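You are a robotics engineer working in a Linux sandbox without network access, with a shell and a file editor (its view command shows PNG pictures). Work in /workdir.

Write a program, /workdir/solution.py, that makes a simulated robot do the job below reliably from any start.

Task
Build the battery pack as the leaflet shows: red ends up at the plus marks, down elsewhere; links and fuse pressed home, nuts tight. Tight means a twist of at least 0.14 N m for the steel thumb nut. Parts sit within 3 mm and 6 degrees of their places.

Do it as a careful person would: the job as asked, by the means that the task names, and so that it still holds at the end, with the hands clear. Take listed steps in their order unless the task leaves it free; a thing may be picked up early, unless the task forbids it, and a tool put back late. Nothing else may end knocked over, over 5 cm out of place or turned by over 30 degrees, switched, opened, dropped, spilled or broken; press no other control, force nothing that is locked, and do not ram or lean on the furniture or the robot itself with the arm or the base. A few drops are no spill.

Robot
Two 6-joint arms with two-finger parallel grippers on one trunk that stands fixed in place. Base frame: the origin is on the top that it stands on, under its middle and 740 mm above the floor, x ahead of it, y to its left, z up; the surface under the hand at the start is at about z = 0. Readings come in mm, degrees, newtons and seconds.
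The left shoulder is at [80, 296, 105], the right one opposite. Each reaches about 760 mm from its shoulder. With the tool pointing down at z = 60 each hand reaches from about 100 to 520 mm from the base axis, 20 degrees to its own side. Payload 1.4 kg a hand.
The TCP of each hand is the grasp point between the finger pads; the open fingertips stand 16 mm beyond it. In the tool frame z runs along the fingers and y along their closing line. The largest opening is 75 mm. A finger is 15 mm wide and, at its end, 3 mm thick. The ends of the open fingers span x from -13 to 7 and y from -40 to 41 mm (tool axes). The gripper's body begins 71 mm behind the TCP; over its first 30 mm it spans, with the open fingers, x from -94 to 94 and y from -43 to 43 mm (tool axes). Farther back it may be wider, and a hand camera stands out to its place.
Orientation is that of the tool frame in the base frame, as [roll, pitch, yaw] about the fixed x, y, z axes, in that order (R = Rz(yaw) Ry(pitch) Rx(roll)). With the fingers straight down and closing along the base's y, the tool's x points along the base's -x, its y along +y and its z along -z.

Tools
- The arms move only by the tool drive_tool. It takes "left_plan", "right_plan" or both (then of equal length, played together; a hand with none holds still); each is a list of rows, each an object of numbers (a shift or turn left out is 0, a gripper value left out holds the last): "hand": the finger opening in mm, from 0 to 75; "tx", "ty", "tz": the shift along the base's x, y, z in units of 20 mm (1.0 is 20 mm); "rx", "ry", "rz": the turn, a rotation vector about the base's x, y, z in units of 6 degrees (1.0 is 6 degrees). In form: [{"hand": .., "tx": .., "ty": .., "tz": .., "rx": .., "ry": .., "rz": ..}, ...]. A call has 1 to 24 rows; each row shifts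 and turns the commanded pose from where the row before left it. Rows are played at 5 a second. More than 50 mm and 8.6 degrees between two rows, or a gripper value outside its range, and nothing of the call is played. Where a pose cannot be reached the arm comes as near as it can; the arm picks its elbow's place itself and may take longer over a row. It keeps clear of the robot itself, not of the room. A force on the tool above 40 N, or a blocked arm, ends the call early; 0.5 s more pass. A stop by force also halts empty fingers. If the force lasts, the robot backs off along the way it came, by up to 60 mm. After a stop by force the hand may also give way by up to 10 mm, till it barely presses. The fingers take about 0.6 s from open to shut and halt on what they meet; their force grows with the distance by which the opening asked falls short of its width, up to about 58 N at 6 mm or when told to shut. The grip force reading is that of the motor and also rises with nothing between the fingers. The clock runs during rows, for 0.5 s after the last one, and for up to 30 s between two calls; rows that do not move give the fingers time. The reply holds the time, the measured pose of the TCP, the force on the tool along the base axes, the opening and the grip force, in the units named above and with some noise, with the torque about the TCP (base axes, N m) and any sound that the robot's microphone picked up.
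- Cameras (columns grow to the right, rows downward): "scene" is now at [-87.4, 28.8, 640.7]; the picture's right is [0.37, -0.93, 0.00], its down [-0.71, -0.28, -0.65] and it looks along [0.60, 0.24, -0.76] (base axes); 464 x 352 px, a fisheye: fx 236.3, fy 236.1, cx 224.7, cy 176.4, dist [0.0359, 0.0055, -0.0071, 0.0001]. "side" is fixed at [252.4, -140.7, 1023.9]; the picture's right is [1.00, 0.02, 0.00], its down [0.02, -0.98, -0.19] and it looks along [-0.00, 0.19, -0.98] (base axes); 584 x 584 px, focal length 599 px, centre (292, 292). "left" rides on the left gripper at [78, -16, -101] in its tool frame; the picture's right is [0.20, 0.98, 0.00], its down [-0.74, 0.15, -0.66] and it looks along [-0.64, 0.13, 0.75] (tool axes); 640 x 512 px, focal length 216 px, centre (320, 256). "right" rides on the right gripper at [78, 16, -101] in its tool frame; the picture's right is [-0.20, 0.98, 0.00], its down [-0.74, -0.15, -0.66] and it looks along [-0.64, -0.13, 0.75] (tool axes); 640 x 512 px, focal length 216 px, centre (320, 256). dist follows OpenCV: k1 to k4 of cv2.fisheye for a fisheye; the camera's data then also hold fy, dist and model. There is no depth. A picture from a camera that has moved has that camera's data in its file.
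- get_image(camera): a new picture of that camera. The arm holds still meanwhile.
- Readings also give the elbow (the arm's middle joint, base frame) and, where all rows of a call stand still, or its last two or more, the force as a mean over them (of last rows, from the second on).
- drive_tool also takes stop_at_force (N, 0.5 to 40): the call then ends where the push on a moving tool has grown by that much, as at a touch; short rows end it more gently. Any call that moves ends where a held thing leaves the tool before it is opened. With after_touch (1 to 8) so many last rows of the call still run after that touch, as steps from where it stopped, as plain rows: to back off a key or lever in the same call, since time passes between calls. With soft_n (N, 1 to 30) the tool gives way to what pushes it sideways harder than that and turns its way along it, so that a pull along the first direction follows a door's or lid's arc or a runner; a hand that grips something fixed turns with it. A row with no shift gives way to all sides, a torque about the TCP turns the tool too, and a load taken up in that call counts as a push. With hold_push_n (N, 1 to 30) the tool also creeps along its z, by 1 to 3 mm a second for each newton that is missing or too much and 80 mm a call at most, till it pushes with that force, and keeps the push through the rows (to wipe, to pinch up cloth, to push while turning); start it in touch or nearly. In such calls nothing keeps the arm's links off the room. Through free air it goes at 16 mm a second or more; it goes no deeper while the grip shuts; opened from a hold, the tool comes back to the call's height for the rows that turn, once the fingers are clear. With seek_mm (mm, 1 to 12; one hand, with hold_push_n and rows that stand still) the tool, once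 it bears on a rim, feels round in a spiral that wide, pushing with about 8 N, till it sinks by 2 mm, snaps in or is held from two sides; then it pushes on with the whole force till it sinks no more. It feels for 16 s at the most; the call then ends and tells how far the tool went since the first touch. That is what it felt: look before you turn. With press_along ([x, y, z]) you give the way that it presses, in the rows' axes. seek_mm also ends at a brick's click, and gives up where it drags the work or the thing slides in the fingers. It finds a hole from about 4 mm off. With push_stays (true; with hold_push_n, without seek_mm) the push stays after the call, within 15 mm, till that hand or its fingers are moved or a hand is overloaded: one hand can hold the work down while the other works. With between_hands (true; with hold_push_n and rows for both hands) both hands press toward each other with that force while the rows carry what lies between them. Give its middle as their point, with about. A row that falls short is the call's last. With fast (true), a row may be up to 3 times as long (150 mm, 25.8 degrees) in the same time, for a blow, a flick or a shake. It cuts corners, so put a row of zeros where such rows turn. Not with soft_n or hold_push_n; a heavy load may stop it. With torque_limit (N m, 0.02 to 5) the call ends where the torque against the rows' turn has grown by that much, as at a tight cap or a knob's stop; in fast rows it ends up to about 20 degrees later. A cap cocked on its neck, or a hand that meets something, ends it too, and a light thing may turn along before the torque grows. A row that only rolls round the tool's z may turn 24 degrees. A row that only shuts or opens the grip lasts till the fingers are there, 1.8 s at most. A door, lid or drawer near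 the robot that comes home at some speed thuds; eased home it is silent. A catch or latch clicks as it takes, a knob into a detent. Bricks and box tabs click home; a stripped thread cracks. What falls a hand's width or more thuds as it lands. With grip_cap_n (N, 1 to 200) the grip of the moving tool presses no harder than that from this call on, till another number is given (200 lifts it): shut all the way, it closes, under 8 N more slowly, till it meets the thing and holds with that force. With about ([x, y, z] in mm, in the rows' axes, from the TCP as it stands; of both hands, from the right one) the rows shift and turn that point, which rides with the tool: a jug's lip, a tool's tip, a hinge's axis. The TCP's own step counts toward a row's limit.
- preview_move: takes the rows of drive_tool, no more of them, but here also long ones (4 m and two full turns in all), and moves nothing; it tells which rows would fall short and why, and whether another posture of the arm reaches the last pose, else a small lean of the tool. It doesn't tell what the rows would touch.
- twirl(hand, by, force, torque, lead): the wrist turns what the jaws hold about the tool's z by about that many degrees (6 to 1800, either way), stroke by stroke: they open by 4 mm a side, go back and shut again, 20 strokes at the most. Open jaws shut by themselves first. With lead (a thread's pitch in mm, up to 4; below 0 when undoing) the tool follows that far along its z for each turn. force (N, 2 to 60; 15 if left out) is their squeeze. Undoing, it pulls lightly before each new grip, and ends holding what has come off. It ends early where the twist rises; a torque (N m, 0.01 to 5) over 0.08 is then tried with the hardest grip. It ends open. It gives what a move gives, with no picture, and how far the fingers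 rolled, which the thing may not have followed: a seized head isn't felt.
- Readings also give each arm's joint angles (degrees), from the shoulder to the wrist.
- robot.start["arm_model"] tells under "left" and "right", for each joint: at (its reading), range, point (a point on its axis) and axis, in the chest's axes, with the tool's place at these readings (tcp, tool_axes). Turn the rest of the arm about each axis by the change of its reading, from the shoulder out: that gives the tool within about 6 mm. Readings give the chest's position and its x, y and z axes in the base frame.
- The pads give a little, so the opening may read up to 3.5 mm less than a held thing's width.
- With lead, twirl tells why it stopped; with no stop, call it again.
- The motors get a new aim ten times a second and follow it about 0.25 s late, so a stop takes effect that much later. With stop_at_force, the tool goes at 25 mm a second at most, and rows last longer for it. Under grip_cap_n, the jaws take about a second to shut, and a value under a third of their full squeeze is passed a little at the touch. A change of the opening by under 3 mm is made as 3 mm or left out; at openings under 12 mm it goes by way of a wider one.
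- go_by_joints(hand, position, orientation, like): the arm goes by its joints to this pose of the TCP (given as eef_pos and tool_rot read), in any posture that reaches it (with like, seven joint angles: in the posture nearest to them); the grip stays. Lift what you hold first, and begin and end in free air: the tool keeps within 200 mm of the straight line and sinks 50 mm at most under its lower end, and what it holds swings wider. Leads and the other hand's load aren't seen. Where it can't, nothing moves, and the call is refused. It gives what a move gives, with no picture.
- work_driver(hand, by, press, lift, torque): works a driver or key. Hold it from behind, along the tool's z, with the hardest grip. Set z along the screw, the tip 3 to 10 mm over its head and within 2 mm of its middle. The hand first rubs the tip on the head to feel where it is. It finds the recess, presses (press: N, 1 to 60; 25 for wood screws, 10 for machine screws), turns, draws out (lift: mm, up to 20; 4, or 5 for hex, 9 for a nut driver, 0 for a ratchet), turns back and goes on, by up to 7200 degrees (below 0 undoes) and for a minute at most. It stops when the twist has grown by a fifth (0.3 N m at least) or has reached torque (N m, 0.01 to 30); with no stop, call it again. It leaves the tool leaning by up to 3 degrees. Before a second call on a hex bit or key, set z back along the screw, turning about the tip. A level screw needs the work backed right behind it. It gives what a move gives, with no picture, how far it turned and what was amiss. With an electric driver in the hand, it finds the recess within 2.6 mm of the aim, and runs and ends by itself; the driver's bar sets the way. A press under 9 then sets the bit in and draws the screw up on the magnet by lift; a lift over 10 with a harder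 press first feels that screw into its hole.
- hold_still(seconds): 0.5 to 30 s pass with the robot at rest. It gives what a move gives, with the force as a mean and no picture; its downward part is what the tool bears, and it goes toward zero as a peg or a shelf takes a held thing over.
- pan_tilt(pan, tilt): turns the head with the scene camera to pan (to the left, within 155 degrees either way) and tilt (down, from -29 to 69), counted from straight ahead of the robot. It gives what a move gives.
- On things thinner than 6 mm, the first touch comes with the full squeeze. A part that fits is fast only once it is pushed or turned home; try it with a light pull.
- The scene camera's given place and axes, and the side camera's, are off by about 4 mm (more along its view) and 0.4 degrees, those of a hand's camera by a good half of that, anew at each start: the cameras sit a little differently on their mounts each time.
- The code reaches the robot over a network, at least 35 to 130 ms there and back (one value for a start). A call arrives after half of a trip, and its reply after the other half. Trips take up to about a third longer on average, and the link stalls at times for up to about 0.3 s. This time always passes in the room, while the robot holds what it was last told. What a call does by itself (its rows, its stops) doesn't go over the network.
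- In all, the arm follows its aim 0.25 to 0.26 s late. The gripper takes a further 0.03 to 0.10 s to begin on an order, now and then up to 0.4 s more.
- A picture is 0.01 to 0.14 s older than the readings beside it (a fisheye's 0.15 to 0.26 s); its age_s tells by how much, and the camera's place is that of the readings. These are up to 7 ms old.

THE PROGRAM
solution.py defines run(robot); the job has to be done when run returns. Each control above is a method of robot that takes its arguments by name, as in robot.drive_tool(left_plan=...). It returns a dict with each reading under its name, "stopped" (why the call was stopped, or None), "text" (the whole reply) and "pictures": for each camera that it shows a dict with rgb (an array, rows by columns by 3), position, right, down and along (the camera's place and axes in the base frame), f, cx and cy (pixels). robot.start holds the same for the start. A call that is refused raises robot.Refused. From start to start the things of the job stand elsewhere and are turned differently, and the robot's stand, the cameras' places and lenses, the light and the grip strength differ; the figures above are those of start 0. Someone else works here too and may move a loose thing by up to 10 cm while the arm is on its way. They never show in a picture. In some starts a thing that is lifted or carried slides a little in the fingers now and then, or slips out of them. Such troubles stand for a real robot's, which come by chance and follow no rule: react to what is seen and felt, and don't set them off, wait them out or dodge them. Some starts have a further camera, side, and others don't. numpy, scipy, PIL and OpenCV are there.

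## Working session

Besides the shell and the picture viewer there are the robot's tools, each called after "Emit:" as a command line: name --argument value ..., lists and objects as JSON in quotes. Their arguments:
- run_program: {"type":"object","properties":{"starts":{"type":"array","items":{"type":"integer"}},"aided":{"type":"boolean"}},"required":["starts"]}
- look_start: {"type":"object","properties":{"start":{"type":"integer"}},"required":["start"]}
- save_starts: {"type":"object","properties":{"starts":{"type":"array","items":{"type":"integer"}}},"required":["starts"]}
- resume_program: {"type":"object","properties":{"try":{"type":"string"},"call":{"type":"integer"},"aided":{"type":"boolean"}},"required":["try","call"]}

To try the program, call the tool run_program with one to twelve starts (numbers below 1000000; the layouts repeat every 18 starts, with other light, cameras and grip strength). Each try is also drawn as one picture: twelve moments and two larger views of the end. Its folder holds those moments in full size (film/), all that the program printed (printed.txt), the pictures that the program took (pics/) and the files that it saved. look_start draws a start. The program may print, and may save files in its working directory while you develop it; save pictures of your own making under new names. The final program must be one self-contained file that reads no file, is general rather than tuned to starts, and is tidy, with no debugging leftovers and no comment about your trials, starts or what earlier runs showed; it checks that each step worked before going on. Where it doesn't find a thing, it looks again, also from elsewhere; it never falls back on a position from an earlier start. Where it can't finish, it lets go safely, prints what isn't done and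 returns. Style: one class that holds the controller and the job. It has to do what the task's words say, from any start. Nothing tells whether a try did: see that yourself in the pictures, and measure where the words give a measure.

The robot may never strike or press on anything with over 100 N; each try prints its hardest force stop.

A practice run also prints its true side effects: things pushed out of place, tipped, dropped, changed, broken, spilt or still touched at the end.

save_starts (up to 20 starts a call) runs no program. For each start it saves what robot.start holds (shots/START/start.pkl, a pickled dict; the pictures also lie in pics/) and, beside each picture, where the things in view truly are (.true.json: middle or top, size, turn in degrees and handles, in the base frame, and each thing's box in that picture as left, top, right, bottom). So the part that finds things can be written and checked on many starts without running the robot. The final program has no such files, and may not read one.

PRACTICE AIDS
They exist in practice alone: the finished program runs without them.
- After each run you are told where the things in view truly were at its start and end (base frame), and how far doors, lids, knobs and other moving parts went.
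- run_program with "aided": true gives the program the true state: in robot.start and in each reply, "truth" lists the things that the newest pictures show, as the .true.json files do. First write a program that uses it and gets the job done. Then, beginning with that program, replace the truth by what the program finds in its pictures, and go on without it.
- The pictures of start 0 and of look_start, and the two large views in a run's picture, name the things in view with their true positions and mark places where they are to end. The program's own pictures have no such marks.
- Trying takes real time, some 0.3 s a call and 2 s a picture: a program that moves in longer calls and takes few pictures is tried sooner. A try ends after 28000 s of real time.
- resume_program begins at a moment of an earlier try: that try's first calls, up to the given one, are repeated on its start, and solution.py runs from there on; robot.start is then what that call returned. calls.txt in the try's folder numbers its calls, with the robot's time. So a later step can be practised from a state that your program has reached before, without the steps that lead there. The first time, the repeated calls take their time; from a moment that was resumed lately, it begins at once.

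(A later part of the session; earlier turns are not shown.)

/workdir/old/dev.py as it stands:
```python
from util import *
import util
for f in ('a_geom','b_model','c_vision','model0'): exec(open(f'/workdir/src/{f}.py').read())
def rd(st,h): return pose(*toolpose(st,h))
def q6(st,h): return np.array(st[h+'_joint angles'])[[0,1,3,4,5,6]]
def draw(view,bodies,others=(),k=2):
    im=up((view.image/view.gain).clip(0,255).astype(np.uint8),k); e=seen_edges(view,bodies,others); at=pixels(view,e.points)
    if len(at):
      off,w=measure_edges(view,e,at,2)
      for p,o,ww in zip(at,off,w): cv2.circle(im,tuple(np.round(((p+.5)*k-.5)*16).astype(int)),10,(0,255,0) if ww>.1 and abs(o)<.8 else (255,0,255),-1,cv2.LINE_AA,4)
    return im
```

```bash
cd /workdir && cat src/c2_find.py
```

```text
# ---------------------------------------------------------------- finding parts

WORK_LOW, WORK_HIGH = np.array([-390.0, -560, 0]), np.array([300.0, 580, 125])
LEVELS = (0.0, PLATE_TOP, 18.0, 22.0)
SIDEWAYS, UPSIDE_DOWN, UPRIGHT = spin(x=90), spin(x=180), np.eye(4)
LEANING = [spin(x=52), spin(x=130), spin(y=28) @ SIDEWAYS, spin(y=-28) @ SIDEWAYS]


def looks(paint, anchor, size, rests, slack):
    """How a kind is searched for: the paint, place and size of a telling blob, and its ways to lie.

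    A part that seems within slack degrees of lying flat is also tried flat.
    """
    return SimpleNamespace(paint=paint, anchor=np.array(anchor, float), size=size, rests=rests, slack=slack)


LOOKS = {"holder": looks("white", (0, 0, 6), (35, 150), [UPRIGHT], 8),
         "board": looks("green", (0, 0, 2), (20, 120), [UPRIGHT, spin(y=25), spin(y=-25)], 8),
         "cell": looks("red", (0, 0, 60), (5, 26), [UPRIGHT, SIDEWAYS, UPSIDE_DOWN], 15),
         "link": looks("orange", (0, 0, 4), (9, 45), [SIDEWAYS, UPSIDE_DOWN, UPRIGHT] + LEANING, 15),
         "fuse": looks("fuse", (0, 0, 4), (6, 24), [SIDEWAYS, UPSIDE_DOWN] + LEANING, 20),
         "spacer": looks("black", (0, 0, 7), (7, 20), [UPRIGHT, SIDEWAYS], 25),
         "nut": looks("steel", (0, 0, 9), (7, 26), [UPRIGHT, SIDEWAYS, UPSIDE_DOWN], 20)}


def middle_of(form):
    return (form.least + form.most) / 2


def ways_to_lie(kind, step):
    upright_rod = [SHAPES[kind].round.all() and abs(rest[2, 2]) > 0.99 for rest in LOOKS[kind].rests]
    return np.array([spin(z=heading) @ rest for rest, any_heading in zip(LOOKS[kind].rests, upright_rod)
                     for heading in ([0] if any_heading else range(0, 360, step))])


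def paint_map(view):
    """The paint of each pixel; the view also gets the slope of its brightness."""
    if not hasattr(view, "paints"):
        colours = view.image / view.gain.astype(np.float32)
        view.paints = classify(colours)
        level = cv2.GaussianBlur(np.log(colours[..., 0] + colours[..., 1] + 30), (0, 0), 0.9)
        view.slope = np.dstack(np.gradient(level)[::-1])
    return view.paints


def corners(solid):
    if not solid.round:
        return np.array(list(itertools.product(*zip(solid.low, solid.high))))
    ring = np.exp(2j * np.pi * np.arange(10) / 10) * (solid.high[0] - solid.low[0]) / 1.92
    middle = (solid.low + solid.high) / 2
    return np.vstack([np.c_[middle[0] + ring.real, middle[1] + ring.imag, np.full(10, z)]
                      for z in (solid.low[2], solid.high[2])])


def known_map(view, bodies, paint):
    """Where the bodies cover the view: their range in each pixel, and the pixels that may have this paint."""
    reach, explained = np.full(view.image.shape[:2], 1e5, np.float32), np.zeros(view.image.shape[:2], np.uint8)
    kin = {"black": ("black", "pit", "shade", "hand", "fins", "white", "green"), "white": ("white", "paper"),
           "steel": tuple(PAINT), "red": ("red", "orange"), "orange": ("red", "orange")}.get(paint, (paint,))
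    eye, drawn = view.frame[:3, 3], []
    for form, frame in bodies:
        for solid in form.solids:
            points = apply(frame, corners(solid))
            if ((points - eye) @ view.frame[:3, 2]).min() > 8:
                hull = cv2.convexHull(np.round(pixels(view, points)).astype(np.int32))
                drawn.append((np.linalg.norm(points.mean(0) - eye), hull, solid.paint))
    for distance, hull, own in sorted(drawn, key=lambda entry: -entry[0]):
        cv2.fillConvexPoly(reach, hull, float(distance))
        if own in kin:
            cv2.fillConvexPoly(explained, hull, 1)
    return reach, cv2.dilate(explained, np.ones((5, 5) if paint == "steel" else (3, 3))) > 0


def steel_map(view):
    """Pixels that may show steel: grey ones on the mat and uneven ones on the smooth plate."""
    places = np.dstack(np.meshgrid(*map(np.arange, view.image.shape[1::-1])))
    plate, inner, outer = FIXTURE[0], True, False
    for height in (0, PLATE_TOP):
        off = (np.abs(on_level(view, places, height) - middle_of(plate)) - (plate.most - plate.least) / 2)[..., :2].max(2)
        inner, outer = (off < -3) & inner | (height == 0), (off < 2.5) | outer
    grey = np.isin(paint_map(view), [CODE["plate"], CODE["white"]])
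    return grey & np.where(inner, np.linalg.norm(view.slope, axis=2) > 0.028, ~outer)


def evidence(view, bodies, paint):
    """The blobs of a paint that no known body explains, as a map and as a list of centres and sizes."""
    reach, explained = known_map(view, bodies + view.own, paint)
    mask = ((steel_map(view) if paint == "steel" else paint_map(view) == CODE[paint]) & ~explained).astype(np.uint8)
    if paint in ("steel", "green", "white"):
        mask = cv2.morphologyEx(mask, cv2.MORPH_CLOSE, np.ones((7, 7)))
    outlines = [line for line in cv2.findContours(mask, cv2.RETR_EXTERNAL, cv2.CHAIN_APPROX_SIMPLE)[0]
                if cv2.contourArea(line) > 4]
    filled = cv2.drawContours(np.zeros_like(mask), outlines, -1, 1, cv2.FILLED)
    moments = [cv2.moments(line) for line in outlines]
    return SimpleNamespace(view=view, reach=reach, explained=explained, gaps={},
                           depth=cv2.distanceTransform(filled, cv2.DIST_L2, 3),
                           blobs=[(m["m10"] / m["m00"], m["m01"] / m["m00"], m["m00"] ** 0.5 + 1) for m in moments])


def lookup(proof, points):
    """Rows and columns of world points in a view, and whether the view should show them."""
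    view = proof.view
    at = pixels(view, points)
    shown = in_picture(view, at, 1)
    column, row = np.moveaxis(np.where(shown[..., None], np.round(at), 0).astype(int), -1, 0)
    return row, column, shown & (proof.reach[row, column] > np.linalg.norm(points - view.frame[:3, 3], axis=-1) - 6)


def seeds(kind, proofs, free):
    """Places, best first, at which the rays through a kind's blobs meet in several views."""
    top = 32 if kind == "nut" else WORK_HIGH[2]
    heights, lines, (least, most) = np.arange(2.0, top, 2), [], LOOKS[kind].size
    for proof in proofs:
        view = proof.view
        for x, y, size in proof.blobs:
            line = on_level(view, np.tile((x, y), (len(heights), 1)), heights)
            depth = (line - view.frame[:3, 3]) @ view.frame[:3, 2]
            fits = (size * depth > least * view.f) & (size * depth < 1.4 * most * view.f)
            fits &= ((line > WORK_LOW) & (line < WORK_HIGH)).all(1)
            if fits.any():
                lines.append(np.where(fits[:, None], line, 1e4))
    if not lines:
        return
    lines = np.array(lines)
    votes, hits, chances = np.zeros((3,) + lines.shape[:2])
    for proof in proofs:
        row, column, shown = lookup(proof, lines)
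        depth = proof.depth[row, column]
        weight = shown * np.minimum(1, 250 / np.linalg.norm(lines - proof.view.frame[:3, 3], axis=2)) ** 3
        hits, chances = hits + shown * (depth > 0), chances + weight
        votes += weight * np.where(depth > 0, 1 + 0.08 * np.minimum(depth, 6), np.where(proof.explained[row, column], 0, -0.7))
    votes = np.where((hits >= 2) & (lines[..., 0] < 5e3), votes / (chances + 1), -9)
    best, found = votes.argmax(1), []
    for k in np.argsort(-votes.max(1)):
        point = lines[k, best[k]]
        if votes[k, best[k]] > 0.15 and all(np.linalg.norm(point - other) > 0.45 * most for other in found) and free(point):
            found.append(point)
            yield point


@functools.lru_cache(maxsize=None)
def probes(kind):
    """Points just under the skin of a kind, for each paint by which it is known."""
    form, found = SHAPES[kind], {}
    inset = form.points - np.clip(form.points - ((form.low + form.high) / 2)[form.owner], -0.5, 0.5)
    for paint in {form.paint[0], *np.intersect1d(form.paint, VIVID)}:
        points = inset[(form.paint[form.owner] == paint) & form.bulky[form.owner]]
        found[paint] = points[np.random.default_rng(0).permutation(len(points))[:48 if paint == form.paint[0] else 12]]
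    return found


def agreement(kind, proofs, frames, reach):
    """For each pose of a part, how near to its paints (within about reach mm) the views show it: 0 to 1.

    Of two poses that lie within the paint, the one that fills more of it counts for more.
    """
    merits, area = [], 0.0
    for paint, points in probes(kind).items():
        points, main = apply(frames, points), paint == SHAPES[kind].paint[0]
        for proof in proofs:
            view = proof.view
            if paint not in proof.gaps:
                alike = np.isin(view.paints, list(probes(kind)) if main else paint)
                proof.gaps[paint] = cv2.distanceTransform((~alike).astype(np.uint8), cv2.DIST_L2, 3)
            row, column, shown = lookup(proof, points)
            way = frames[0, :3, 3] - view.frame[:3, 3]
            gap = proof.gaps[paint][row, column] * np.linalg.norm(way) / view.f
            merits.append(np.where(shown, 1 / (1 + gap / reach), 0.65))
            if main:
                across = (points - points.mean(1, keepdims=True)) @ axes(way, (1, 0.1, 0))[:, :2]
                area = area + np.sqrt(np.linalg.det(across.transpose(0, 2, 1) @ across))
    return np.hstack(merits).mean(1) * (area / area.max()) ** (0 if SHAPES[kind].round.all() else 0.25)


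def set_down(form, frame, count=1):
    """The pose raised or lowered so that the part stands on the nearest levels of the workplace."""
    lowest = apply(frame, form.points)[:, 2].min() - 0.15
    return [moved(frame, (0, 0, level - lowest)) for level in sorted(LEVELS, key=lambda level: abs(level - lowest))[:count]]


def poses_by_paint(kind, seed, proofs, flat, random):
    """Likely poses of a coloured part: its ways to lie at the seed are jostled, and the best live on."""
    form = SHAPES[kind]
    middle, size = pose(middle_of(form)), np.max(form.most - form.least)
    frames = pose(seed) @ ways_to_lie(kind, 15) @ pose(-LOOKS[kind].anchor)
    if flat:
        frames = np.array([low for frame in frames if np.abs(frame[2, :3]).max() > 0.99 for low in set_down(form, frame, 2)])
    frames = frames @ middle
    spread = np.array([2 + 0.15 * size, 2 + 0.15 * size, 0, 0, 0, 8] if flat else [2 + 0.1 * size] * 2 + [3, 8, 8, 8])
    for scale, survivors in zip(np.geomspace(1, 0.1, 9), (36, 24, 16, 12, 10, 8, 8, 6, 6)):
        count = 800 // len(frames) + 1
        moves = scale * spread * random.normal(size=(count, 6)) * (random.random((count, 6)) < 0.6)
        moves[0] = 0
        tries = np.repeat(frames[:, None], count, 1)
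        tries[..., :3, :3] = Rotation.from_rotvec(moves[:, 3:], degrees=True).as_matrix() @ tries[..., :3, :3]
        tries[..., :3, 3] += moves[:, :3]
        merit = agreement(kind, proofs, tries.reshape(-1, 4, 4) @ inverse(middle), 0.5 + 0.05 * scale * size)
        merit, kept = merit.reshape(len(frames), -1), []
        for k in np.argsort(-merit.max(1)):
            frame = tries[k, merit[k].argmax()]
            alike = [abs(frame[2, 3] - other[2, 3]) < 3.5 and apart(frame, other)[1] < 22 for other in kept]
            if len(kept) < survivors and not any(alike) and merit[k].max() > merit.max() - 0.3 * scale - 0.08:
                kept.append(frame)
        frames = np.array(kept)
    return list(frames @ inverse(middle)) if merit.max() > 0.45 else []


def poses_by_edges(kind, seed, views, others):
    """Likely poses of a steel part: where, lying flat near the seed, its edges meet most contrast."""
    form, steps, found = SHAPES[kind], grid((7.5, 11), (7.5, 11), 0), []
    level = PLATE_TOP if distance_to(FIXTURE[0], np.array([[seed[0], seed[1], 8.0]]))[0] < 0 else 0.0
    for way in ways_to_lie(kind, 24):
        frame = set_down(form, pose((seed[0], seed[1], level + 8)) @ way @ pose(-LOOKS[kind].anchor))[0]
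        contrast = []
        for view in views:
            edges = seen_edges(view, [(form, frame)], others)
            if len(edges.points):
                slope = sample(view.slope, pixels(view, edges.points + steps[:, None]))
                contrast.append(np.minimum(np.abs((slope * edges.normal).sum(2)), 0.07))
        if contrast:
            merit = np.hstack(contrast).mean(1)
            found.append((merit.max(), moved(frame, steps[merit.argmax()])))
    return [frame for merit, frame in sorted(found, key=lambda entry: -entry[0])[:3] if merit > 0.02]


def overlap(kind, frame, views, others):
    """How well the part's paints and those in the views cover each other: 0 to 1."""
    form = SHAPES[kind]
    counts = {paint: np.zeros(2) for paint in probes(kind)}
    for view in views:
        at = pixels(view, apply(frame, form.points))
        margin = 0.12 * np.ptp(at, axis=0).max() + 1
        low, high = np.maximum(at.min(0) - margin, 0), np.minimum(at.max(0) + margin, np.array(view.image.shape[1::-1]) - 1)
        if (high - low).min() < 3:
            continue
        step = int(np.sqrt(np.prod(high - low) / 1500)) + 1
        places = np.dstack(np.meshgrid(*[np.arange(int(a), int(b), step) for a, b in zip(low, high)])).reshape(-1, 2)
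        _, due, which = trace([(form, frame)] + others + view.own, view.frame[:3, 3], rays_of(view, places))
        seen, weight = paint_map(view)[places[:, 1], places[:, 0]], min(1, 500 / len(places))
        for paint in counts:
            steel = paint == CODE["steel"]
            own, shown = (which == 0) & (due == paint), np.isin(seen, [CODE["plate"], CODE["white"]] if steel else paint)
            stray = shown & (due != paint) & (due == CODE["mat"] if steel else PALETTE[due].sum(1) > 200)
            counts[paint] += weight * np.array([(own & shown).sum(), own.sum() + 0.5 * stray.sum()])
    return np.mean([hit / (total + 3) for hit, total in counts.values()])


def views_of(point, radius, views, bodies, count):
    """The views that best show a ball about a point: near, whole, unhidden and from different sides."""
    ranked, ball = [], point + radius * np.vstack([np.zeros(3), np.eye(3)[:2], -np.eye(3)[:2]])
    for view in views:
        ways = ball - view.frame[:3, 3]
        ranges, inside = np.linalg.norm(ways, axis=1), in_picture(view, pixels(view, ball), 5)
        if inside[0]:
            shown = inside & (trace(bodies + view.own, view.frame[:3, 3], unit(ways))[0] > ranges - 12 - radius / 2)
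            cost = (ways[0] @ view.frame[:3, 2] + 2 * ranges[0]) * (3 - 2 * shown.mean() + 0.3 * (not view.sure))
            ranked += [[cost, unit(ways[0]), view]] * bool(shown.any())
    chosen = []
    while ranked and len(chosen) < count:
        _, way, view = ranked.pop(int(np.argmin([entry[0] for entry in ranked])))
        chosen.append(view)
        for entry in ranked:
            entry[0] *= 1 + 0.6 * np.exp(-np.sum((entry[1] - way) ** 2) / 0.3 ** 2)
    return chosen


def level_doubt(frame, across, height, tilt, heading):
    """Covariance, in a body's own axes, of doubts that are given in the world's."""
    return carry_cover(doubt(across, across, height, tilt, tilt, heading), pose(rotation=frame[:3, :3]))


def laid_flat(kind, frame):
    """The pose made level, if the part is near to resting on a level surface; else None."""
    form = SHAPES[kind]
    for rest in LOOKS[kind].rests:
        up = rest[2, :3] * (np.sign(rest[2, :3] @ frame[2, :3]) if abs(rest[2, 2]) < 0.01 or kind == "spacer" else 1)
        if form.round.all() and abs(rest[2, 2]) < 0.01:
            up = unit(frame[2, :3] * (1, 1, 0))
        if np.abs(rest[2, :3]).max() > 0.99 and up @ frame[2, :3] > np.cos(np.radians(LOOKS[kind].slack)):
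            middle, lean = apply(frame, middle_of(form)), np.cross(frame[:3, :3] @ up, UP)
            level = pose(middle, turn(unit(lean) * np.degrees(np.arcsin(np.linalg.norm(lean))))) @ pose(-middle) @ frame
            flat = set_down(form, level)[0]
            return flat if apart(flat, level)[0] < 5 else None
    return None


def fit_resting(kind, frame, views, others, spans, flat):
    """Fits a part that lies about to the views: flat on a level, or else in any pose."""
    form = SHAPES[kind]
    cover = level_doubt(frame, 4, 0.15, 0.15, 8) if flat else doubt(4, 8)
    found = align(views, [(form, frame)], others, frame, cover, spans)
    found.flat, found.overlap = flat, overlap(kind, found.frame, views, others)
    found.merit = (found.score + found.overlap) / 2 + 0.03 * flat
    return found


def refit(kind, frame, cover, view, others, random):
    """Fits a part to one view, both from where it is expected and from where its paints show it."""
    form, starts, fits = SHAPES[kind], [frame], []
    tries = frame @ untwist(random.multivariate_normal(np.zeros(6), cover, 500) * random.uniform(0.3, 2, (500, 1)))
    if kind not in ("nut", "spacer"):
        screens = [body for body in others if body[0] is not TABLE and body[0] is not FIXTURE[0]]
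        starts.append(tries[agreement(kind, [evidence(view, screens, LOOKS[kind].paint)], tries, 1.0).argmax()])
    for start, spans in zip((frame, starts[-1]), ((4, 3, 2, 2), (8, 6, 4, 3, 2, 2))):
        fit = align([view], [(form, start)], others, start, cover, spans)
        fit.merit = (fit.score + overlap(kind, fit.frame, [view], others)) / 2
        fits.append(fit)
    return fits[1] if fits[1].merit > fits[0].merit + 0.03 else fits[0]


def best_fit(kind, frames, views, others, spans, allowed):
    """The best of the fits from these poses, each also tried flat; None if there is none."""
    form, fits = SHAPES[kind], []
    for frame in frames:
        fits.append(fit_resting(kind, frame, views, others, spans, False))
        flat = laid_flat(kind, frame if np.abs(frame[2, :3]).max() > 0.9999 else fits[-1].frame)
        if flat is not None:
            fits.append(fit_resting(kind, flat, views, others, spans[1:], True))
    fits = [fit for fit in fits if fit.count > 25 and fit.overlap > 0.33 and allowed(apply(fit.frame, middle_of(form)))
            and -2.5 < clearance(apply(fit.frame, form.points)[None], np.zeros(len(form.points)), others)[0] < 9]
    return max(fits, key=lambda fit: fit.merit, default=None)


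def search(kind, views, bodies, others, free, wanted, random):
    """Up to so many parts of a kind, beside the known bodies, that the views show."""
    proofs, form, found = [evidence(view, bodies, LOOKS[kind].paint) for view in views], SHAPES[kind], []

    def vacant(point):
        return free(point) and all(distance_to(form, apply(inverse(fit.frame), [point]))[0] > 3 for fit in found)

    for seed in itertools.islice(seeds(kind, proofs, vacant), wanted + 10):
        known = others + [(form, fit.frame) for fit in found]
        best = views_of(seed, min(35, np.max(form.most - form.least) / 2), views, known, 4)
        if len(best) < 2:
            continue
        near, fit = [proof for proof in proofs if id(proof.view) in map(id, best)], None
        if kind == "nut":
            fit = best_fit(kind, poses_by_edges(kind, seed, best[:3], known), best, known, (3, 2, 2), vacant)
        for flat in (True, False):
            if kind != "nut" and (fit is None or fit.merit < 0.85):
                frames = poses_by_paint(kind, seed, near, flat, random)
                frames = sorted(frames, key=lambda frame: -overlap(kind, frame, best[:3], known))[:2]
                frames += [frame @ spin(z=180) for frame in frames[:1] if kind == "board"]
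                other = best_fit(kind, frames, best, known, (5, 4, 3, 2, 2), vacant)
                fit = other if fit is None or other is not None and other.merit > fit.merit else fit
        DEBUG(kind, seed, fit)
        if fit is not None and fit.merit > {"nut": 0.66, "spacer": 0.55}.get(kind, 0.45):
            found.append(fit)
        if sum(fit.merit > 0.7 for fit in found) >= wanted:
            break
    return sorted(found, key=lambda fit: -fit.merit)[:wanted]


def DEBUG(*a):
    pass


def leaflet_in(views):
    """The pose of the leaflet's stand, from the line where its paper meets the mat; None if unseen."""
    x, y = np.meshgrid(np.arange(136.0, 216, 2), np.arange(-300.0, 301, 10))
    points, paper = np.stack([x, y, 0 * x], -1), np.zeros(x.shape)
    for view in views:
        at = pixels(view, points)
        shown = in_picture(view, at)
        seen = paint_map(view)[tuple(np.where(shown[..., None], np.round(at), 0).astype(int)[..., ::-1].transpose(2, 0, 1))]
        paper += shown * (np.isin(seen, [CODE["white"], CODE["plate"]]) * 1.0 - (seen == CODE["mat"]))
    paper = np.clip(paper, -2, 2)
    tries = [(foot, slope, middle) for foot in range(142, 205, 2) for slope in np.linspace(-0.12, 0.12, 17)
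             for middle in range(-80, 81, 10)]
    merit = [(paper * (np.abs(y - middle) < 210) * (x > foot - slope * (y - middle))).sum() for foot, slope, middle in tries]
    foot, slope, middle = tries[int(np.argmax(merit))]
    return shift(foot - 1, middle) @ spin(z=np.degrees(slope)) @ spin(y=14) if max(merit) > 300 else None
```

```bash
cd /workdir && cat devjob.py devlog.py build.py ed.py; ls tails; cat tails/mix.py tails/all.py; cat t17.py; cat dry.py
```

```text
"""dev instrumentation: logging, checkpoints (ck/N.pkl), view metadata (looks.pkl)"""
from devlog import *
import copy,json
def instrument(G,b,tap):
    np_=np; B=G['PackBuilder']; twist,inverse,apart=G['twist'],G['inverse'],G['apart']
    os.makedirs('ck',exist_ok=True); looks=open('looks.pkl','ab')
    f1=lambda a: '['+' '.join('%.1f'%x for x in np.ravel(a))+']'
    tilt=lambda T: int(round(np.degrees(np.arccos(np.clip(-T[2,2],-1,1)))*np.sign(-T[2,0]+1e-3)))
    def wrap(name,fn):
        orig=getattr(B,name); setattr(B,name,lambda self,*a,**k: fn(orig,self,*a,**k))
    st=dict(depth=0)
    def advance(o,self,*a):
        state={k:v for k,v in vars(self).items() if k not in('robot','relays','reply')}
        pickle.dump(state,open('ck/%d.pkl'%tap.n,'wb')); print('== call',tap.n,'t=%.0f'%tap.t,a[0],len(a[1]),'cpu %.0f'%time.process_time())
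        return o(self,*a)
    def plan(o,self,parts,goals,*a,**k):
        t=time.process_time(); m=o(self,parts,goals,*a,**k)
        print(' plan %.1fs'%(time.process_time()-t),None if m is None else (m.hand,m.act.__name__,'tilt',tilt(m.tool),f1(m.tool[:3,3]),'cost %.1f'%m.cost,hasattr(m,'grip') and 'w%.0f'%m.grip.width)); return m
    def look(o,self,hand):
        before=self.tool(hand); v=o(self,hand); v.pic=tap.npic
        m=copy.copy(v); m.image=None; m.n=tap.n; ids={id(f):k for k,f in G['SHAPES'].items()}
        m.own=[]; part=self.arms[hand].part; m.held=part and (part.kind,part.in_hand); m.parts=[(p.kind,p.frame) for p in self.parts if p.hand is None]; m.other=(self.tool(G['OTHER'][hand]),self.arms[G['OTHER'][hand]].width)
        pickle.dump(m,looks); looks.flush()
        if self.surveyed: print('  look',tap.npic,hand[0],'sure' if v.sure else 'UNSURE','%.2f/%d'%st['reg'],f1(twist(inverse(before)@v.tool)),'tcp',f1(v.tool[:3,3]))
        return v
    reg=G['register']
    def register(*a):
        f=reg(*a); st['reg']=(f.score,f.count); return f
    G['register']=register
    al=G['align']
    def align(*a):
        f=al(*a); st['al']=f; return f
    G['align']=align
    ov=G['overlap']
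    def overlap(*a):
        f=ov(*a); st['ov']=f; return f
    G['overlap']=overlap
    rf=G['refit']
    def refit(*a):
        f=rf(*a); st['al']=f; st['ov']=2*f.merit-f.score; return f
    G['refit']=refit
    def standing(o,self,part,view):
        r=o(self,part,view); f=st['al']; print('   standing',part.kind,'e%.2f/%d o%.2f'%(f.score,f.count,st['ov']),f1(f.frame[:3,3]-part.frame[:3,3]),'%.1fdeg'%apart(part.frame,f.frame)[1]); return r
    def sight(o,self,part,view,*a,**k):
        old=part.frame; r=o(self,part,view,*a,**k); f=st['al']
        print('   sight',part.kind,'OK' if r is not None else 'NO','e%.2f/%d o%.2f'%(f.score,f.count,st['ov']),'moved',f1(f.frame[:3,3]-old[:3,3]),'%.1fdeg'%apart(old,f.frame)[1]); return r
    def follow_load(o,self,hand,*a,**k):
        part=self.arms[hand].part; old=part.in_hand; r=o(self,hand,*a,**k); f=st['al']; P=G['pose'](G['PAD_MIDDLE']); W=self.tool(hand)@part.in_hand
        print('   load e%.2f/%d o%.2f'%(f.score,f.count,st['ov']),'slip',f1(twist(inverse(P)@part.in_hand@inverse(old)@P)),'w%.1f'%self.arms[hand].width,'at',f1(W[:3,3]),'z',f1(W[:2,2]*57.3),'yaw %.1f'%np.degrees(np.arctan2(W[1,0],W[0,0]))); return r
    def settle(o,self,hand,tool,*a,**k):
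        n=tap.n; e0=self.tool(hand)[:3,3]-tool[:3,3]; r=o(self,hand,tool,*a,**k)
        if tap.n>n: print('   settle',tap.n-n,f1(e0),'->',f1(self.tool(hand)[:3,3]-tool[:3,3]),'%.1fdeg'%apart(self.tool(hand),tool)[1])
        return r
    def drive(o,self,hand,rows,**k):
        t=tap.t; p=self.tool(hand)[:3,3]; r=o(self,hand,rows,**k)
        if k or (len(rows)<3 and 'hand' in rows[0]): print('   drive',tap.n,{a:b for a,b in k.items() if a!='press_along'},rows[0].get('hand'),'%.1fs'%(tap.t-t),'went',f1(self.tool(hand)[:3,3]-p),'F',f1(self.reply[hand+'_ft_force']),'w%.1f'%self.arms[hand].width,'g%.0f'%self.reply[hand+'_finger_force'])
        return r
    def detect(o,self,views,kinds):
        n=len(self.parts); t=time.process_time(); o(self,views,kinds)
        print(' detect %d views %.0fs'%(len(views),time.process_time()-t),' '.join('%s%s%.2f%s'%(p.kind[:2],f1(p.frame[:3,3].round()).replace('.0',''),p.score,'' if p.flat else 't') for p in self.parts[n:]))
    for n,f in list(locals().items()):
        if n in('advance','plan','look','sight','follow_load','settle','drive','detect','standing'): wrap(n,f)
def job(G,robot,tweak=None):
    b=G['PackBuilder'].__new__(G['PackBuilder'])
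    if robot.start['time']>1:
        path=open('/workdir/resume.txt').read().strip(); vars(b).update(pickle.load(open(path,'rb'))); b.robot=robot; b.relays={}; b.note(robot.start)
        robot.n=int(os.path.basename(path)[:-4]); robot.t=robot.start['time']
        for p in b.parts: p.form=G['SHAPES'][p.kind]
        instrument(G,b,robot)
    else:
        b.__init__(robot); instrument(G,b,robot); b.prepare()
    if tweak: tweak(b)
    b.assemble()
import pickle,time,sys,os,contextlib,traceback
import numpy as np
class Tap:
    """wraps robot: counts calls, logs replies"""
    def __init__(s,robot): s._r=robot; s.start=robot.start; s.Refused=robot.Refused; s.n=0; s.t=0; s.npic=0; s.real=0
    def __getattr__(s,name):
        f=getattr(s._r,name)
        def call(**k):
            t=time.time(); r=f(**k); s.n+=1; s.real+=time.time()-t; s.t=r.get('time',s.t); s.npic+=name=='get_image'; s.last=r
            for line in r.get('text','').split('\n'):
                if (name!='get_image' or 'heard' in line) and line.strip() and not line.strip().startswith(('time','left_','right_','chest','head','left joints allow','right joints allow','stops so far')): print('   [%d %s]'%(s.n,name),line[:330])
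            return r
        return call
def pack(v):
    import copy
    v=copy.copy(v); v.image=v.image.astype(np.uint8); return v
def logged(fn):
    def run(robot):
        with open('out.txt','w',buffering=1) as f, contextlib.redirect_stdout(f):
            np.set_printoptions(suppress=True,precision=2,linewidth=200); tap=Tap(robot)
            try: fn(tap)
            except Exception: traceback.print_exc(file=f); print('CRASH',traceback.format_exc()[-300:],file=sys.__stdout__)
        print('calls',tap.n,'pics',tap.npic,'sim %.0f cpu %.0f wait %.0f'%(tap.t,time.process_time(),tap.real))
    return run
import glob,sys
core=''.join(open(f).read() for f in sorted(glob.glob('/workdir/src/[a-z]*_*.py'),key=lambda f:(f.split('/')[-1][0],f.split('/')[-1][1]!='_',f)))
open('/workdir/core.py','w').write(core)
if len(sys.argv)>1: open('/workdir/solution.py','w').write(core+(open(f'/workdir/tails/{sys.argv[1]}.py').read() if sys.argv[1]!='final' else ''))
def sub(path, old, new, count=1):
    path='/workdir/src/'+path if '/' not in path and not path.startswith(('dev','lk')) else path
    s=open(path).read(); assert old in s, (path, old[:70]); open(path,'w').write(s.replace(old,new,count))
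def cut(path, a, b, new):
    """replace from the start of a up to the start of b"""
    path='/workdir/src/'+path if '/' not in path and not path.startswith(('dev','lk')) else path
    s=open(path).read(); i=s.index(a); j=len(s) if b is None else s.index(b,i+1); open(path,'w').write(s[:i]+new+s[j:])
all.py
cells.py
fric.py
meet.py
mix.py
nuts.py
one.py
peek.py
probe.py
pushx.py
survey.py
tilt.py

import sys; sys.path.insert(0,'/workdir')
from devjob import *
def tweak(b):
    n=int(os.getcwd().split('start')[-1]); want=json.load(open('/workdir/mix.json')); want=want.get(str(n),want['*'])
    for s,k in zip(b.stages,want): s.goals=s.goals[:k]
@logged
def run(robot): job(globals(),robot,tweak)

import sys; sys.path.insert(0,'/workdir')
from devjob import *
@logged
def run(robot): job(globals(),robot)
from dev import *
import sys
def goals_for():
    G=lambda f: SimpleNamespace(frame=f)
    return [('cell',[G(shift(x,y,SEAT_FLOOR)) for (x,y),p in zip(SEATS,PLUS_LAYOUT) if p]),('cell',[G(shift(x,y,SEAT_FLOOR+65)@UPSIDE_DOWN) for (x,y),p in zip(SEATS,PLUS_LAYOUT) if not p]),
     ('holder',[G(shift(z=74))]),('link',[G(shift(0,y,82)) for y in ROWS]),('spacer',[G(shift(0,y,82)) for y in STUDS]),('board',[G(shift(z=96))]),('nut',[G(shift(0,y,97.6)) for y in STUDS]),('fuse',[G(shift(0,FUSE_Y,105.6)@spin(z=90))])]
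tilt=lambda T: int(round(np.degrees(np.arccos(np.clip(-T[2,2],-1,1)))*np.sign(-T[2,0]+1e-3)))
PackBuilder.hand_over=lambda *a:0
V=os.environ.get('V'); ONLY=os.environ.get('K')
for n in [int(a) for a in sys.argv[1:]]:
    b=loaded(n); b.views=b.fingers=None; b.parts,b.leaflet=pickle.load(open(f'v/parts{n}.pkl','rb')); s=str(n); t=time.time(); tmax=0
    for p in b.parts: p.regrips=0; p.form=SHAPES[p.kind]
    for kind,goals in goals_for():
        s+=' |'+kind[:2]
        while goals:
            loose=[p for p in b.parts if p.kind==kind and p.place is None]; s+=' '; g=None; p=loose[0]
            for k in range(8*(not ONLY or kind in ONLY)):
                t1=time.time(); m=b.plan([x for x in loose if x.hand] or loose,goals); tmax=max(tmax,time.time()-t1)
                if m is None: s+='NONE'; break
                p=m.part; H=m.hand[0].upper()
                if m.act==b.pick: p.hand=m.hand; p.grip=m.grip; p.in_hand=inverse(m.grip.tool); s+='%s%d'%(H,tilt(m.tool))
                elif m.act==b.put_down: p.hand=None; p.frame=m.rest; s+='v%d'%tilt(m.tool); p.regrips+=1
                elif m.act==b.fit_in: g=m.goal; s+='>%d'%tilt(m.tool); break
                else:
                    T=m.tool@p.in_hand@m.taking; p.regrips+=1
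                    if V: print(kind,m.tool[:3,3],tilt(m.tool),tilt(T),b.postures(m.hand,m.tool).round(),b.postures(OTHER[m.hand],T).round(),'%.1f'%m.cost)
                    p.hand=OTHER[m.hand]; p.grip=m.grip; p.in_hand=inverse(m.grip.tool); s+='x'
            p.hand=None; g=g or goals[0]; p.frame=g.frame; p.place=g; goals.pop([id(x) for x in goals].index(id(g)))
    print(s,'%.0fs max %.1f'%(time.time()-t,tmax))
"""dry run without physics/pictures: checks control flow, plans and routes. python dry.py n.."""
from dev import *
import core,sys
class Dry:
    def __init__(s,b): s.b=b; s.T={h:b.arms[h].read.copy() for h in HANDS}; s.w={h:75. for h in HANDS}; s.t=0; s.grip=0; s.frame=None; s.calls=0
    def reply(s,text='',stopped=None):
        r=dict(text=text,stopped=stopped,time=s.t); s.calls+=1
        for h in HANDS: r.update({h+'_eef_pos':s.T[h][:3,3].tolist(),h+'_tool_rot':Rotation.from_matrix(s.T[h][:3,:3]).as_euler('xyz',degrees=True).tolist(),h+'_width':s.w[h],h+'_ft_force':[0,0,0],h+'_torque':[0,0,0],h+'_finger_force':0})
        return r
    def drive_tool(s,left_plan=None,right_plan=None,**k):
        text=''
        for h,plan in zip(HANDS,(left_plan,right_plan)):
            if not plan: continue
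            assert 1<=len(plan)<=24
            for r in plan:
                d=np.array([r.get(a,0) for a in('tx','ty','tz','rx','ry','rz')])*np.repeat([20,6],3); assert np.linalg.norm(d[:3])<=50 and np.linalg.norm(d[3:])<=8.6
                s.T[h]=pose(s.T[h][:3,3]+d[:3],turn(d[3:])@s.T[h][:3,:3]); s.t+=.2
                if 'hand' in r: assert 0<=r['hand']<=75; s.w[h]=r['hand'] or s.grip-1
            if 'hold_push_n' in k and 'seek_mm' not in k and s.b.arms[h].part:
                s.T[h][:3,3]+=np.array(k['press_along'])*s.b.load_miss(h,s.frame)[2]; text='heard: snap'*(s.b.arms[h].part.kind in LATCHED)
        s.t+=.6; return s.reply(text)
    def twirl(s,**k): return s.reply('','tight')
def look(self,hand):
    t=self.tool(hand); self.robot.t+=.3; return SimpleNamespace(hand=hand,tool=t,own=self.hand_bodies(hand),frame=t@self.arms[hand].mount,sure=True)
PackBuilder.look=look
core.refit=lambda kind,frame,*a: SimpleNamespace(frame=frame,count=50,merit=.9,score=.9,cover=doubt(.1,.1))
_ci=PackBuilder.close_in; _fi=PackBuilder.fit_in
def close_in(self,hand,part,grip,*a): self.robot.grip=grip.width; return _ci(self,hand,part,grip,*a)
def fit_in(self,m): self.robot.frame=m.goal.frame; return _fi(self,m)
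PackBuilder.close_in=close_in; PackBuilder.fit_in=fit_in
class Skip(Exception): pass
def find_again(self,part): raise Skip()
PackBuilder.find_again=find_again
if __name__=='__main__':
  for n in map(int,sys.argv[1:]):
    b=loaded(n); b.views=b.fingers=None; b.parts,b.leaflet=pickle.load(open(f'v/parts{n}.pkl','rb')); b.robot=Dry(b); t=time.time()
    for p in b.parts: p.regrips=0; p.form=SHAPES[p.kind]
    for h in HANDS: b.arms[h].nudge=None; b.robot.T[h]=chain(h,PARKED)[0]
    b.note(b.robot.reply()); stages=b.leaflet_steps()
    for st in stages:
        b.stages=[st]
        if os.environ.get('K') and st.kind not in os.environ['K']:
            for g,p in zip(st.goals,[p for p in b.parts if p.kind==st.kind and p.place is None]): p.frame=g.frame; p.place=g; g.part=p
            continue
        try: b.assemble()
        except Skip:
            for g in st.goals:
                if g.part is None:
                    p=next(p for p in b.parts if p.kind==st.kind and p.place is None); p.frame=g.frame; p.place=g; g.part=p; p.hand=None
            for h in HANDS: b.arms[h].part=None
    print(n,'sim %.0f calls %d cpu %.0f'%(b.robot.t,b.robot.calls,time.time()-t))
```

```bash
cd /workdir && cat dev.py; cat both.sh; ls v/parts*.pkl; grep -n "stroke\|more\|heard" runs/021_start*/out.txt | head -40 | cut -c1-260
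```

```text
from util import *
from core import *
import time
np.set_printoptions(suppress=True,precision=1,linewidth=200)
class Fake:
    def __init__(s,n): s.start=load(n)
def builder(n):
    b=PackBuilder(Fake(n)); b.world=shift(*origin(n)); return b
def survey(n):
    d=pickle.load(open(sorted(glob.glob(f'/workdir/runs/*_start{n}/survey.pkl'))[-1],'rb'))
    for v in d['views']+d['fingers']: v.image=v.image.astype(np.float32)
    return d
def show(v,g=.7): return (255*(v.image/v.gain/255).clip(0,1)**g).astype(np.uint8)
def patchview(v,c,size,k,up_=UP):
    c=np.array(c,float); z=unit(c-v.frame[:3,3]); y=-unit(up_-z*(up_@z)); x=np.cross(y,z); s=np.arange(-size,size,1/k)
    Gd=c+s[None,:,None]*x+s[:,None,None]*y; return (255*(sample(v.image,pixels(v,Gd))/v.gain/255).clip(0,1)**.75).astype(np.uint8)
def over(v,bodies,c,size=30,k=5,others=()):
    c=np.array(c,float); im=patchview(v,c,size,k); z=unit(c-v.frame[:3,3]); y=-unit(UP-z*z[2]); x=np.cross(y,z)
    if not bodies: return im
    e=seen_edges(v,bodies,others); eye=v.frame[:3,3]; d=e.points-eye; p=eye+d*(((c-eye)@z)/(d@z))[:,None]-c
    for a,b in zip(p@x,p@y): cv2.circle(im,(int((a+size)*k),int((b+size)*k)),1,(0,255,0),-1)
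    return im
def nearest(views,c,n=3):
    c=np.array(c,float); out=[]
    for v in views:
        d=c-v.frame[:3,3]
        if in_picture(v,pixels(v,c),20) and trace(v.own,v.frame[:3,3],unit(d)[None])[2][0]<0: out.append((d@v.frame[:3,2],len(out),v))
    return [v for *_,v in sorted(out)[:n]]
SURVEYED=[0,1,2,3,4,5,6,7,8,14,17]
def marks(v,bodies,c,size=30,k=5,others=(),span=2):
    c=np.array(c,float); im=patchview(v,c,size,k); z=unit(c-v.frame[:3,3]); y=-unit(UP-z*z[2]); x=np.cross(y,z)
    if not bodies: return im
    e=seen_edges(v,bodies,others)
    if not len(e.points): return im
    off,w=measure_edges(v,e,pixels(v,e.points),span); good=np.clip(4*w,0,1)*np.exp(-.5*(off/.8)**2)
    eye=v.frame[:3,3]; d=e.points-eye; p=eye+d*(((c-eye)@z)/(d@z))[:,None]-c
    for a,b,g,w_,cl in zip(p@x,p@y,good,w,e.clean): cv2.circle(im,(int((a+size)*k),int((b+size)*k)),2 if cl else 1,(0,255,0) if g>.6 else (255,255,0) if w_>.15 else (255,0,255),-1)
    return im
def loaded(n):
    d=survey(n); b=builder(n); b.world=d['world']
    for h in HANDS:
        for k in ('flaws','flaw_cover','sightings','given_mount','mount'): setattr(b.arms[h],k,getattr(d['arms'][h],k))
    b.surveyed=True; b.views=d['views']; b.fingers=d['fingers']
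    for v in b.views: v.gain=steady_gain(v.gain,d['arms'][v.hand].gains)
    return b
#!/bin/bash
export OMP_NUM_THREADS=1 OPENBLAS_NUM_THREADS=1
cd /workdir; python build.py; (python $1 0 1 2 3 4 5 > /tmp/a.txt 2>&1 &  python $1 6 7 8 14 17 > /tmp/b.txt 2>&1; wait); cat /tmp/a.txt /tmp/b.txt
v/parts0.pkl
v/parts1.pkl
v/parts10.pkl
v/parts13.pkl
v/parts14.pkl
v/parts16.pkl
v/parts17.pkl
v/parts2.pkl
v/parts3.pkl
v/parts4.pkl
v/parts5.pkl
v/parts6.pkl
v/parts7.pkl
v/parts8.pkl
17:stroke 135.0 -97.5 turned 98 None [0.26, 0.13, 0.04] [ 1.46  0.2  -0.25]
24:stroke 135.0 -97.5 turned 330 None [-0.02, 0.1, 0.08] [1.19 0.55 0.46]
31:stroke 135.0 -97.5 turned 562 None [0.19, 0.04, 0.07] [ 0.48 -0.22 -0.45]
37:stroke 135.0 -97.5 turned 794 None [-0.06, 0.02, 0.04] [ 0.43 -1.1  -0.18]
44:stroke 135.0 -97.5 turned 1026 None [-0.16, -0.12, 0.08] [-0.77  0.01 -0.95]
51:stroke 135.0 -97.5 turned 1257 None [-0.24, -0.19, 0.06] [ 1.13  0.12 -0.2 ]
58:stroke 135.0 -97.5 turned 1489 None [-0.06, -0.22, 0.09] [ 0.79  1.01 -0.6 ]
64:stroke 135.0 -97.5 turned 1720 None [-0.29, -0.09, 0.1] [ 0.34 -0.08  0.17]
71:stroke 135.0 -97.5 turned 1951 None [0.1, -0.08, 0.04] [ 0.26  0.43 -0.48]
79:stroke 135.0 -97.5 turned 2179 stopped in row 7 (left hand): the torque grew by the amount asked; the commanded pose is now the measured one [0.05, 0.15, -0.1] [ 0.73  0.2  -0.82]
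```

```bash
cd /workdir && python build.py && (OMP_NUM_THREADS=1 timeout 560 python t17.py 0 1 2 3 4 5 > v/a.txt 2>&1 & OMP_NUM_THREADS=1 timeout 560 python t17.py 6 7 8 14 17 > v/b.txt 2>&1; wait; cat v/a.txt v/b.txt)
```

```text
0 |ce L10>10 L20>20 L20>20 L20>20 |ce L0x>20 R20x>35 R35x>20 L0x>20 |ho L10>10 |li R20x>10 R20x>10 L21x>10 R10x>20 |sp R20>20 R45>45 |bo R14v10L20>20 |nu L0>0 R0>0 |fu R0x>20 25s max 5.0
1 |ce L10>10 L20>20 L20>20 R20>20 |ce L10x>-10 L0x>20 L20x>10 L0x>20 |ho L10>10 |li R0x>10 R24x>10 R19x>10 NONE |sp R10>10 R20>20 |bo L20>20 |nu R0>0 R10v10L0>0 |fu R0v0R10x>20 24s max 3.0
2 |ce L20>20 R20>20 L20>20 R20>20 |ce L-10x>20 L-10x>20 L-10x>20 L0x>20 |ho R10>10 |li R10x>20 R-20x>20 L40x>20 R10v10L0x>10 |sp L20>20 L40>40 |bo R10>10 |nu R0>0 NONE |fu R22v-10L10x>20 26s max 3.0
3 |ce R20>20 R10>10 R20>20 R20>20 |ce L10x>35 L20x>20 L20x>20 L20x>20 |ho R10>10 |li R0v0L0x>10 L45v45L20x>10 NONE NONE |sp R16>20 R20>20 |bo NONE |nu R0>0 NONE |fu R0v0L10x>20 20s max 3.7
4 |ce R20>20 L20>20 L20>20 L20>20 |ce L0x>20 L0x>20 L0x>10 L-10x>20 |ho R10>10 |li R0x>20 R10x>20 L16x>10 R-9x>10 |sp R-10>-10 R40>40 |bo R20>20 |nu R0>0 NONE |fu R10x>20 18s max 2.6
5 |ce L10>10 L10>10 L10>10 L20>20 |ce L-10x>35 R35v35R10x>20 R40x>10 L35x>20 |ho L10>10 |li R0x>20 R45x>20 R-10x>0 R-20x>10 |sp R20>20 L20>20 |bo L10>10 |nu L-10v-10L0>0 L20v20L0>0 |fu R40x>20 22s max 2.7
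6 |ce R20>20 L20>20 L20>20 R20>20 |ce L0x>20 L0x>20 L-10x>35 R30x>35 |ho R10>10 |li R0x>20 L-20x>10 R-20v-20L0x>10 R20v20L20x>10 |sp R10>10 R20>20 |bo NONE |nu R0>0 NONE |fu L12x>20 26s max 4.5
7 |ce R10>10 R10>10 R10>10 R20>20 |ce L10x>20 L0x>35 L20x>20 L-10x>20 |ho R10>10 |li R0x>20 R-10x>-20 R2v0L0x>0 R10v10L0x>10 |sp R20>20 R20>20 |bo R10>10 |nu R0>0 R0>0 |fu NONE 27s max 3.7
8 |ce L10>10 L20>20 L20>20 L10>10 |ce L0x>35 L20x>35 L10x>35 L-10v-10R10x>20 |ho L10>10 |li R0x>10 R0x>10 R0v0R0x>10 NONE |sp L20>20 NONE |bo L20>20 |nu L0>0 NONE |fu R10x>20 19s max 2.5
14 |ce L10>10 L20>20 L10>10 L-10>-10 |ce L0x>20 R35x>20 L0x>35 L29x>35 |ho L10>10 |li R10x>10 R10x>10 R10x>20 R18x>10 |sp L10>10 L20>20 |bo L10>10 |nu L0>0 L0>0 |fu R10x>20 18s max 2.5
17 |ce L10>10 L20>20 L20>20 L20>20 |ce L10x>35 R40x>10 L-10x>20 L-10x>35 |ho L10>10 |li R0x>10 R0x>20 R20x>20 L45x>20 |sp L10>10 L20>20 |bo R-13v-10L20>20 |nu R10v10L0>0 NONE |fu R10x>20 19s max 2.8
```

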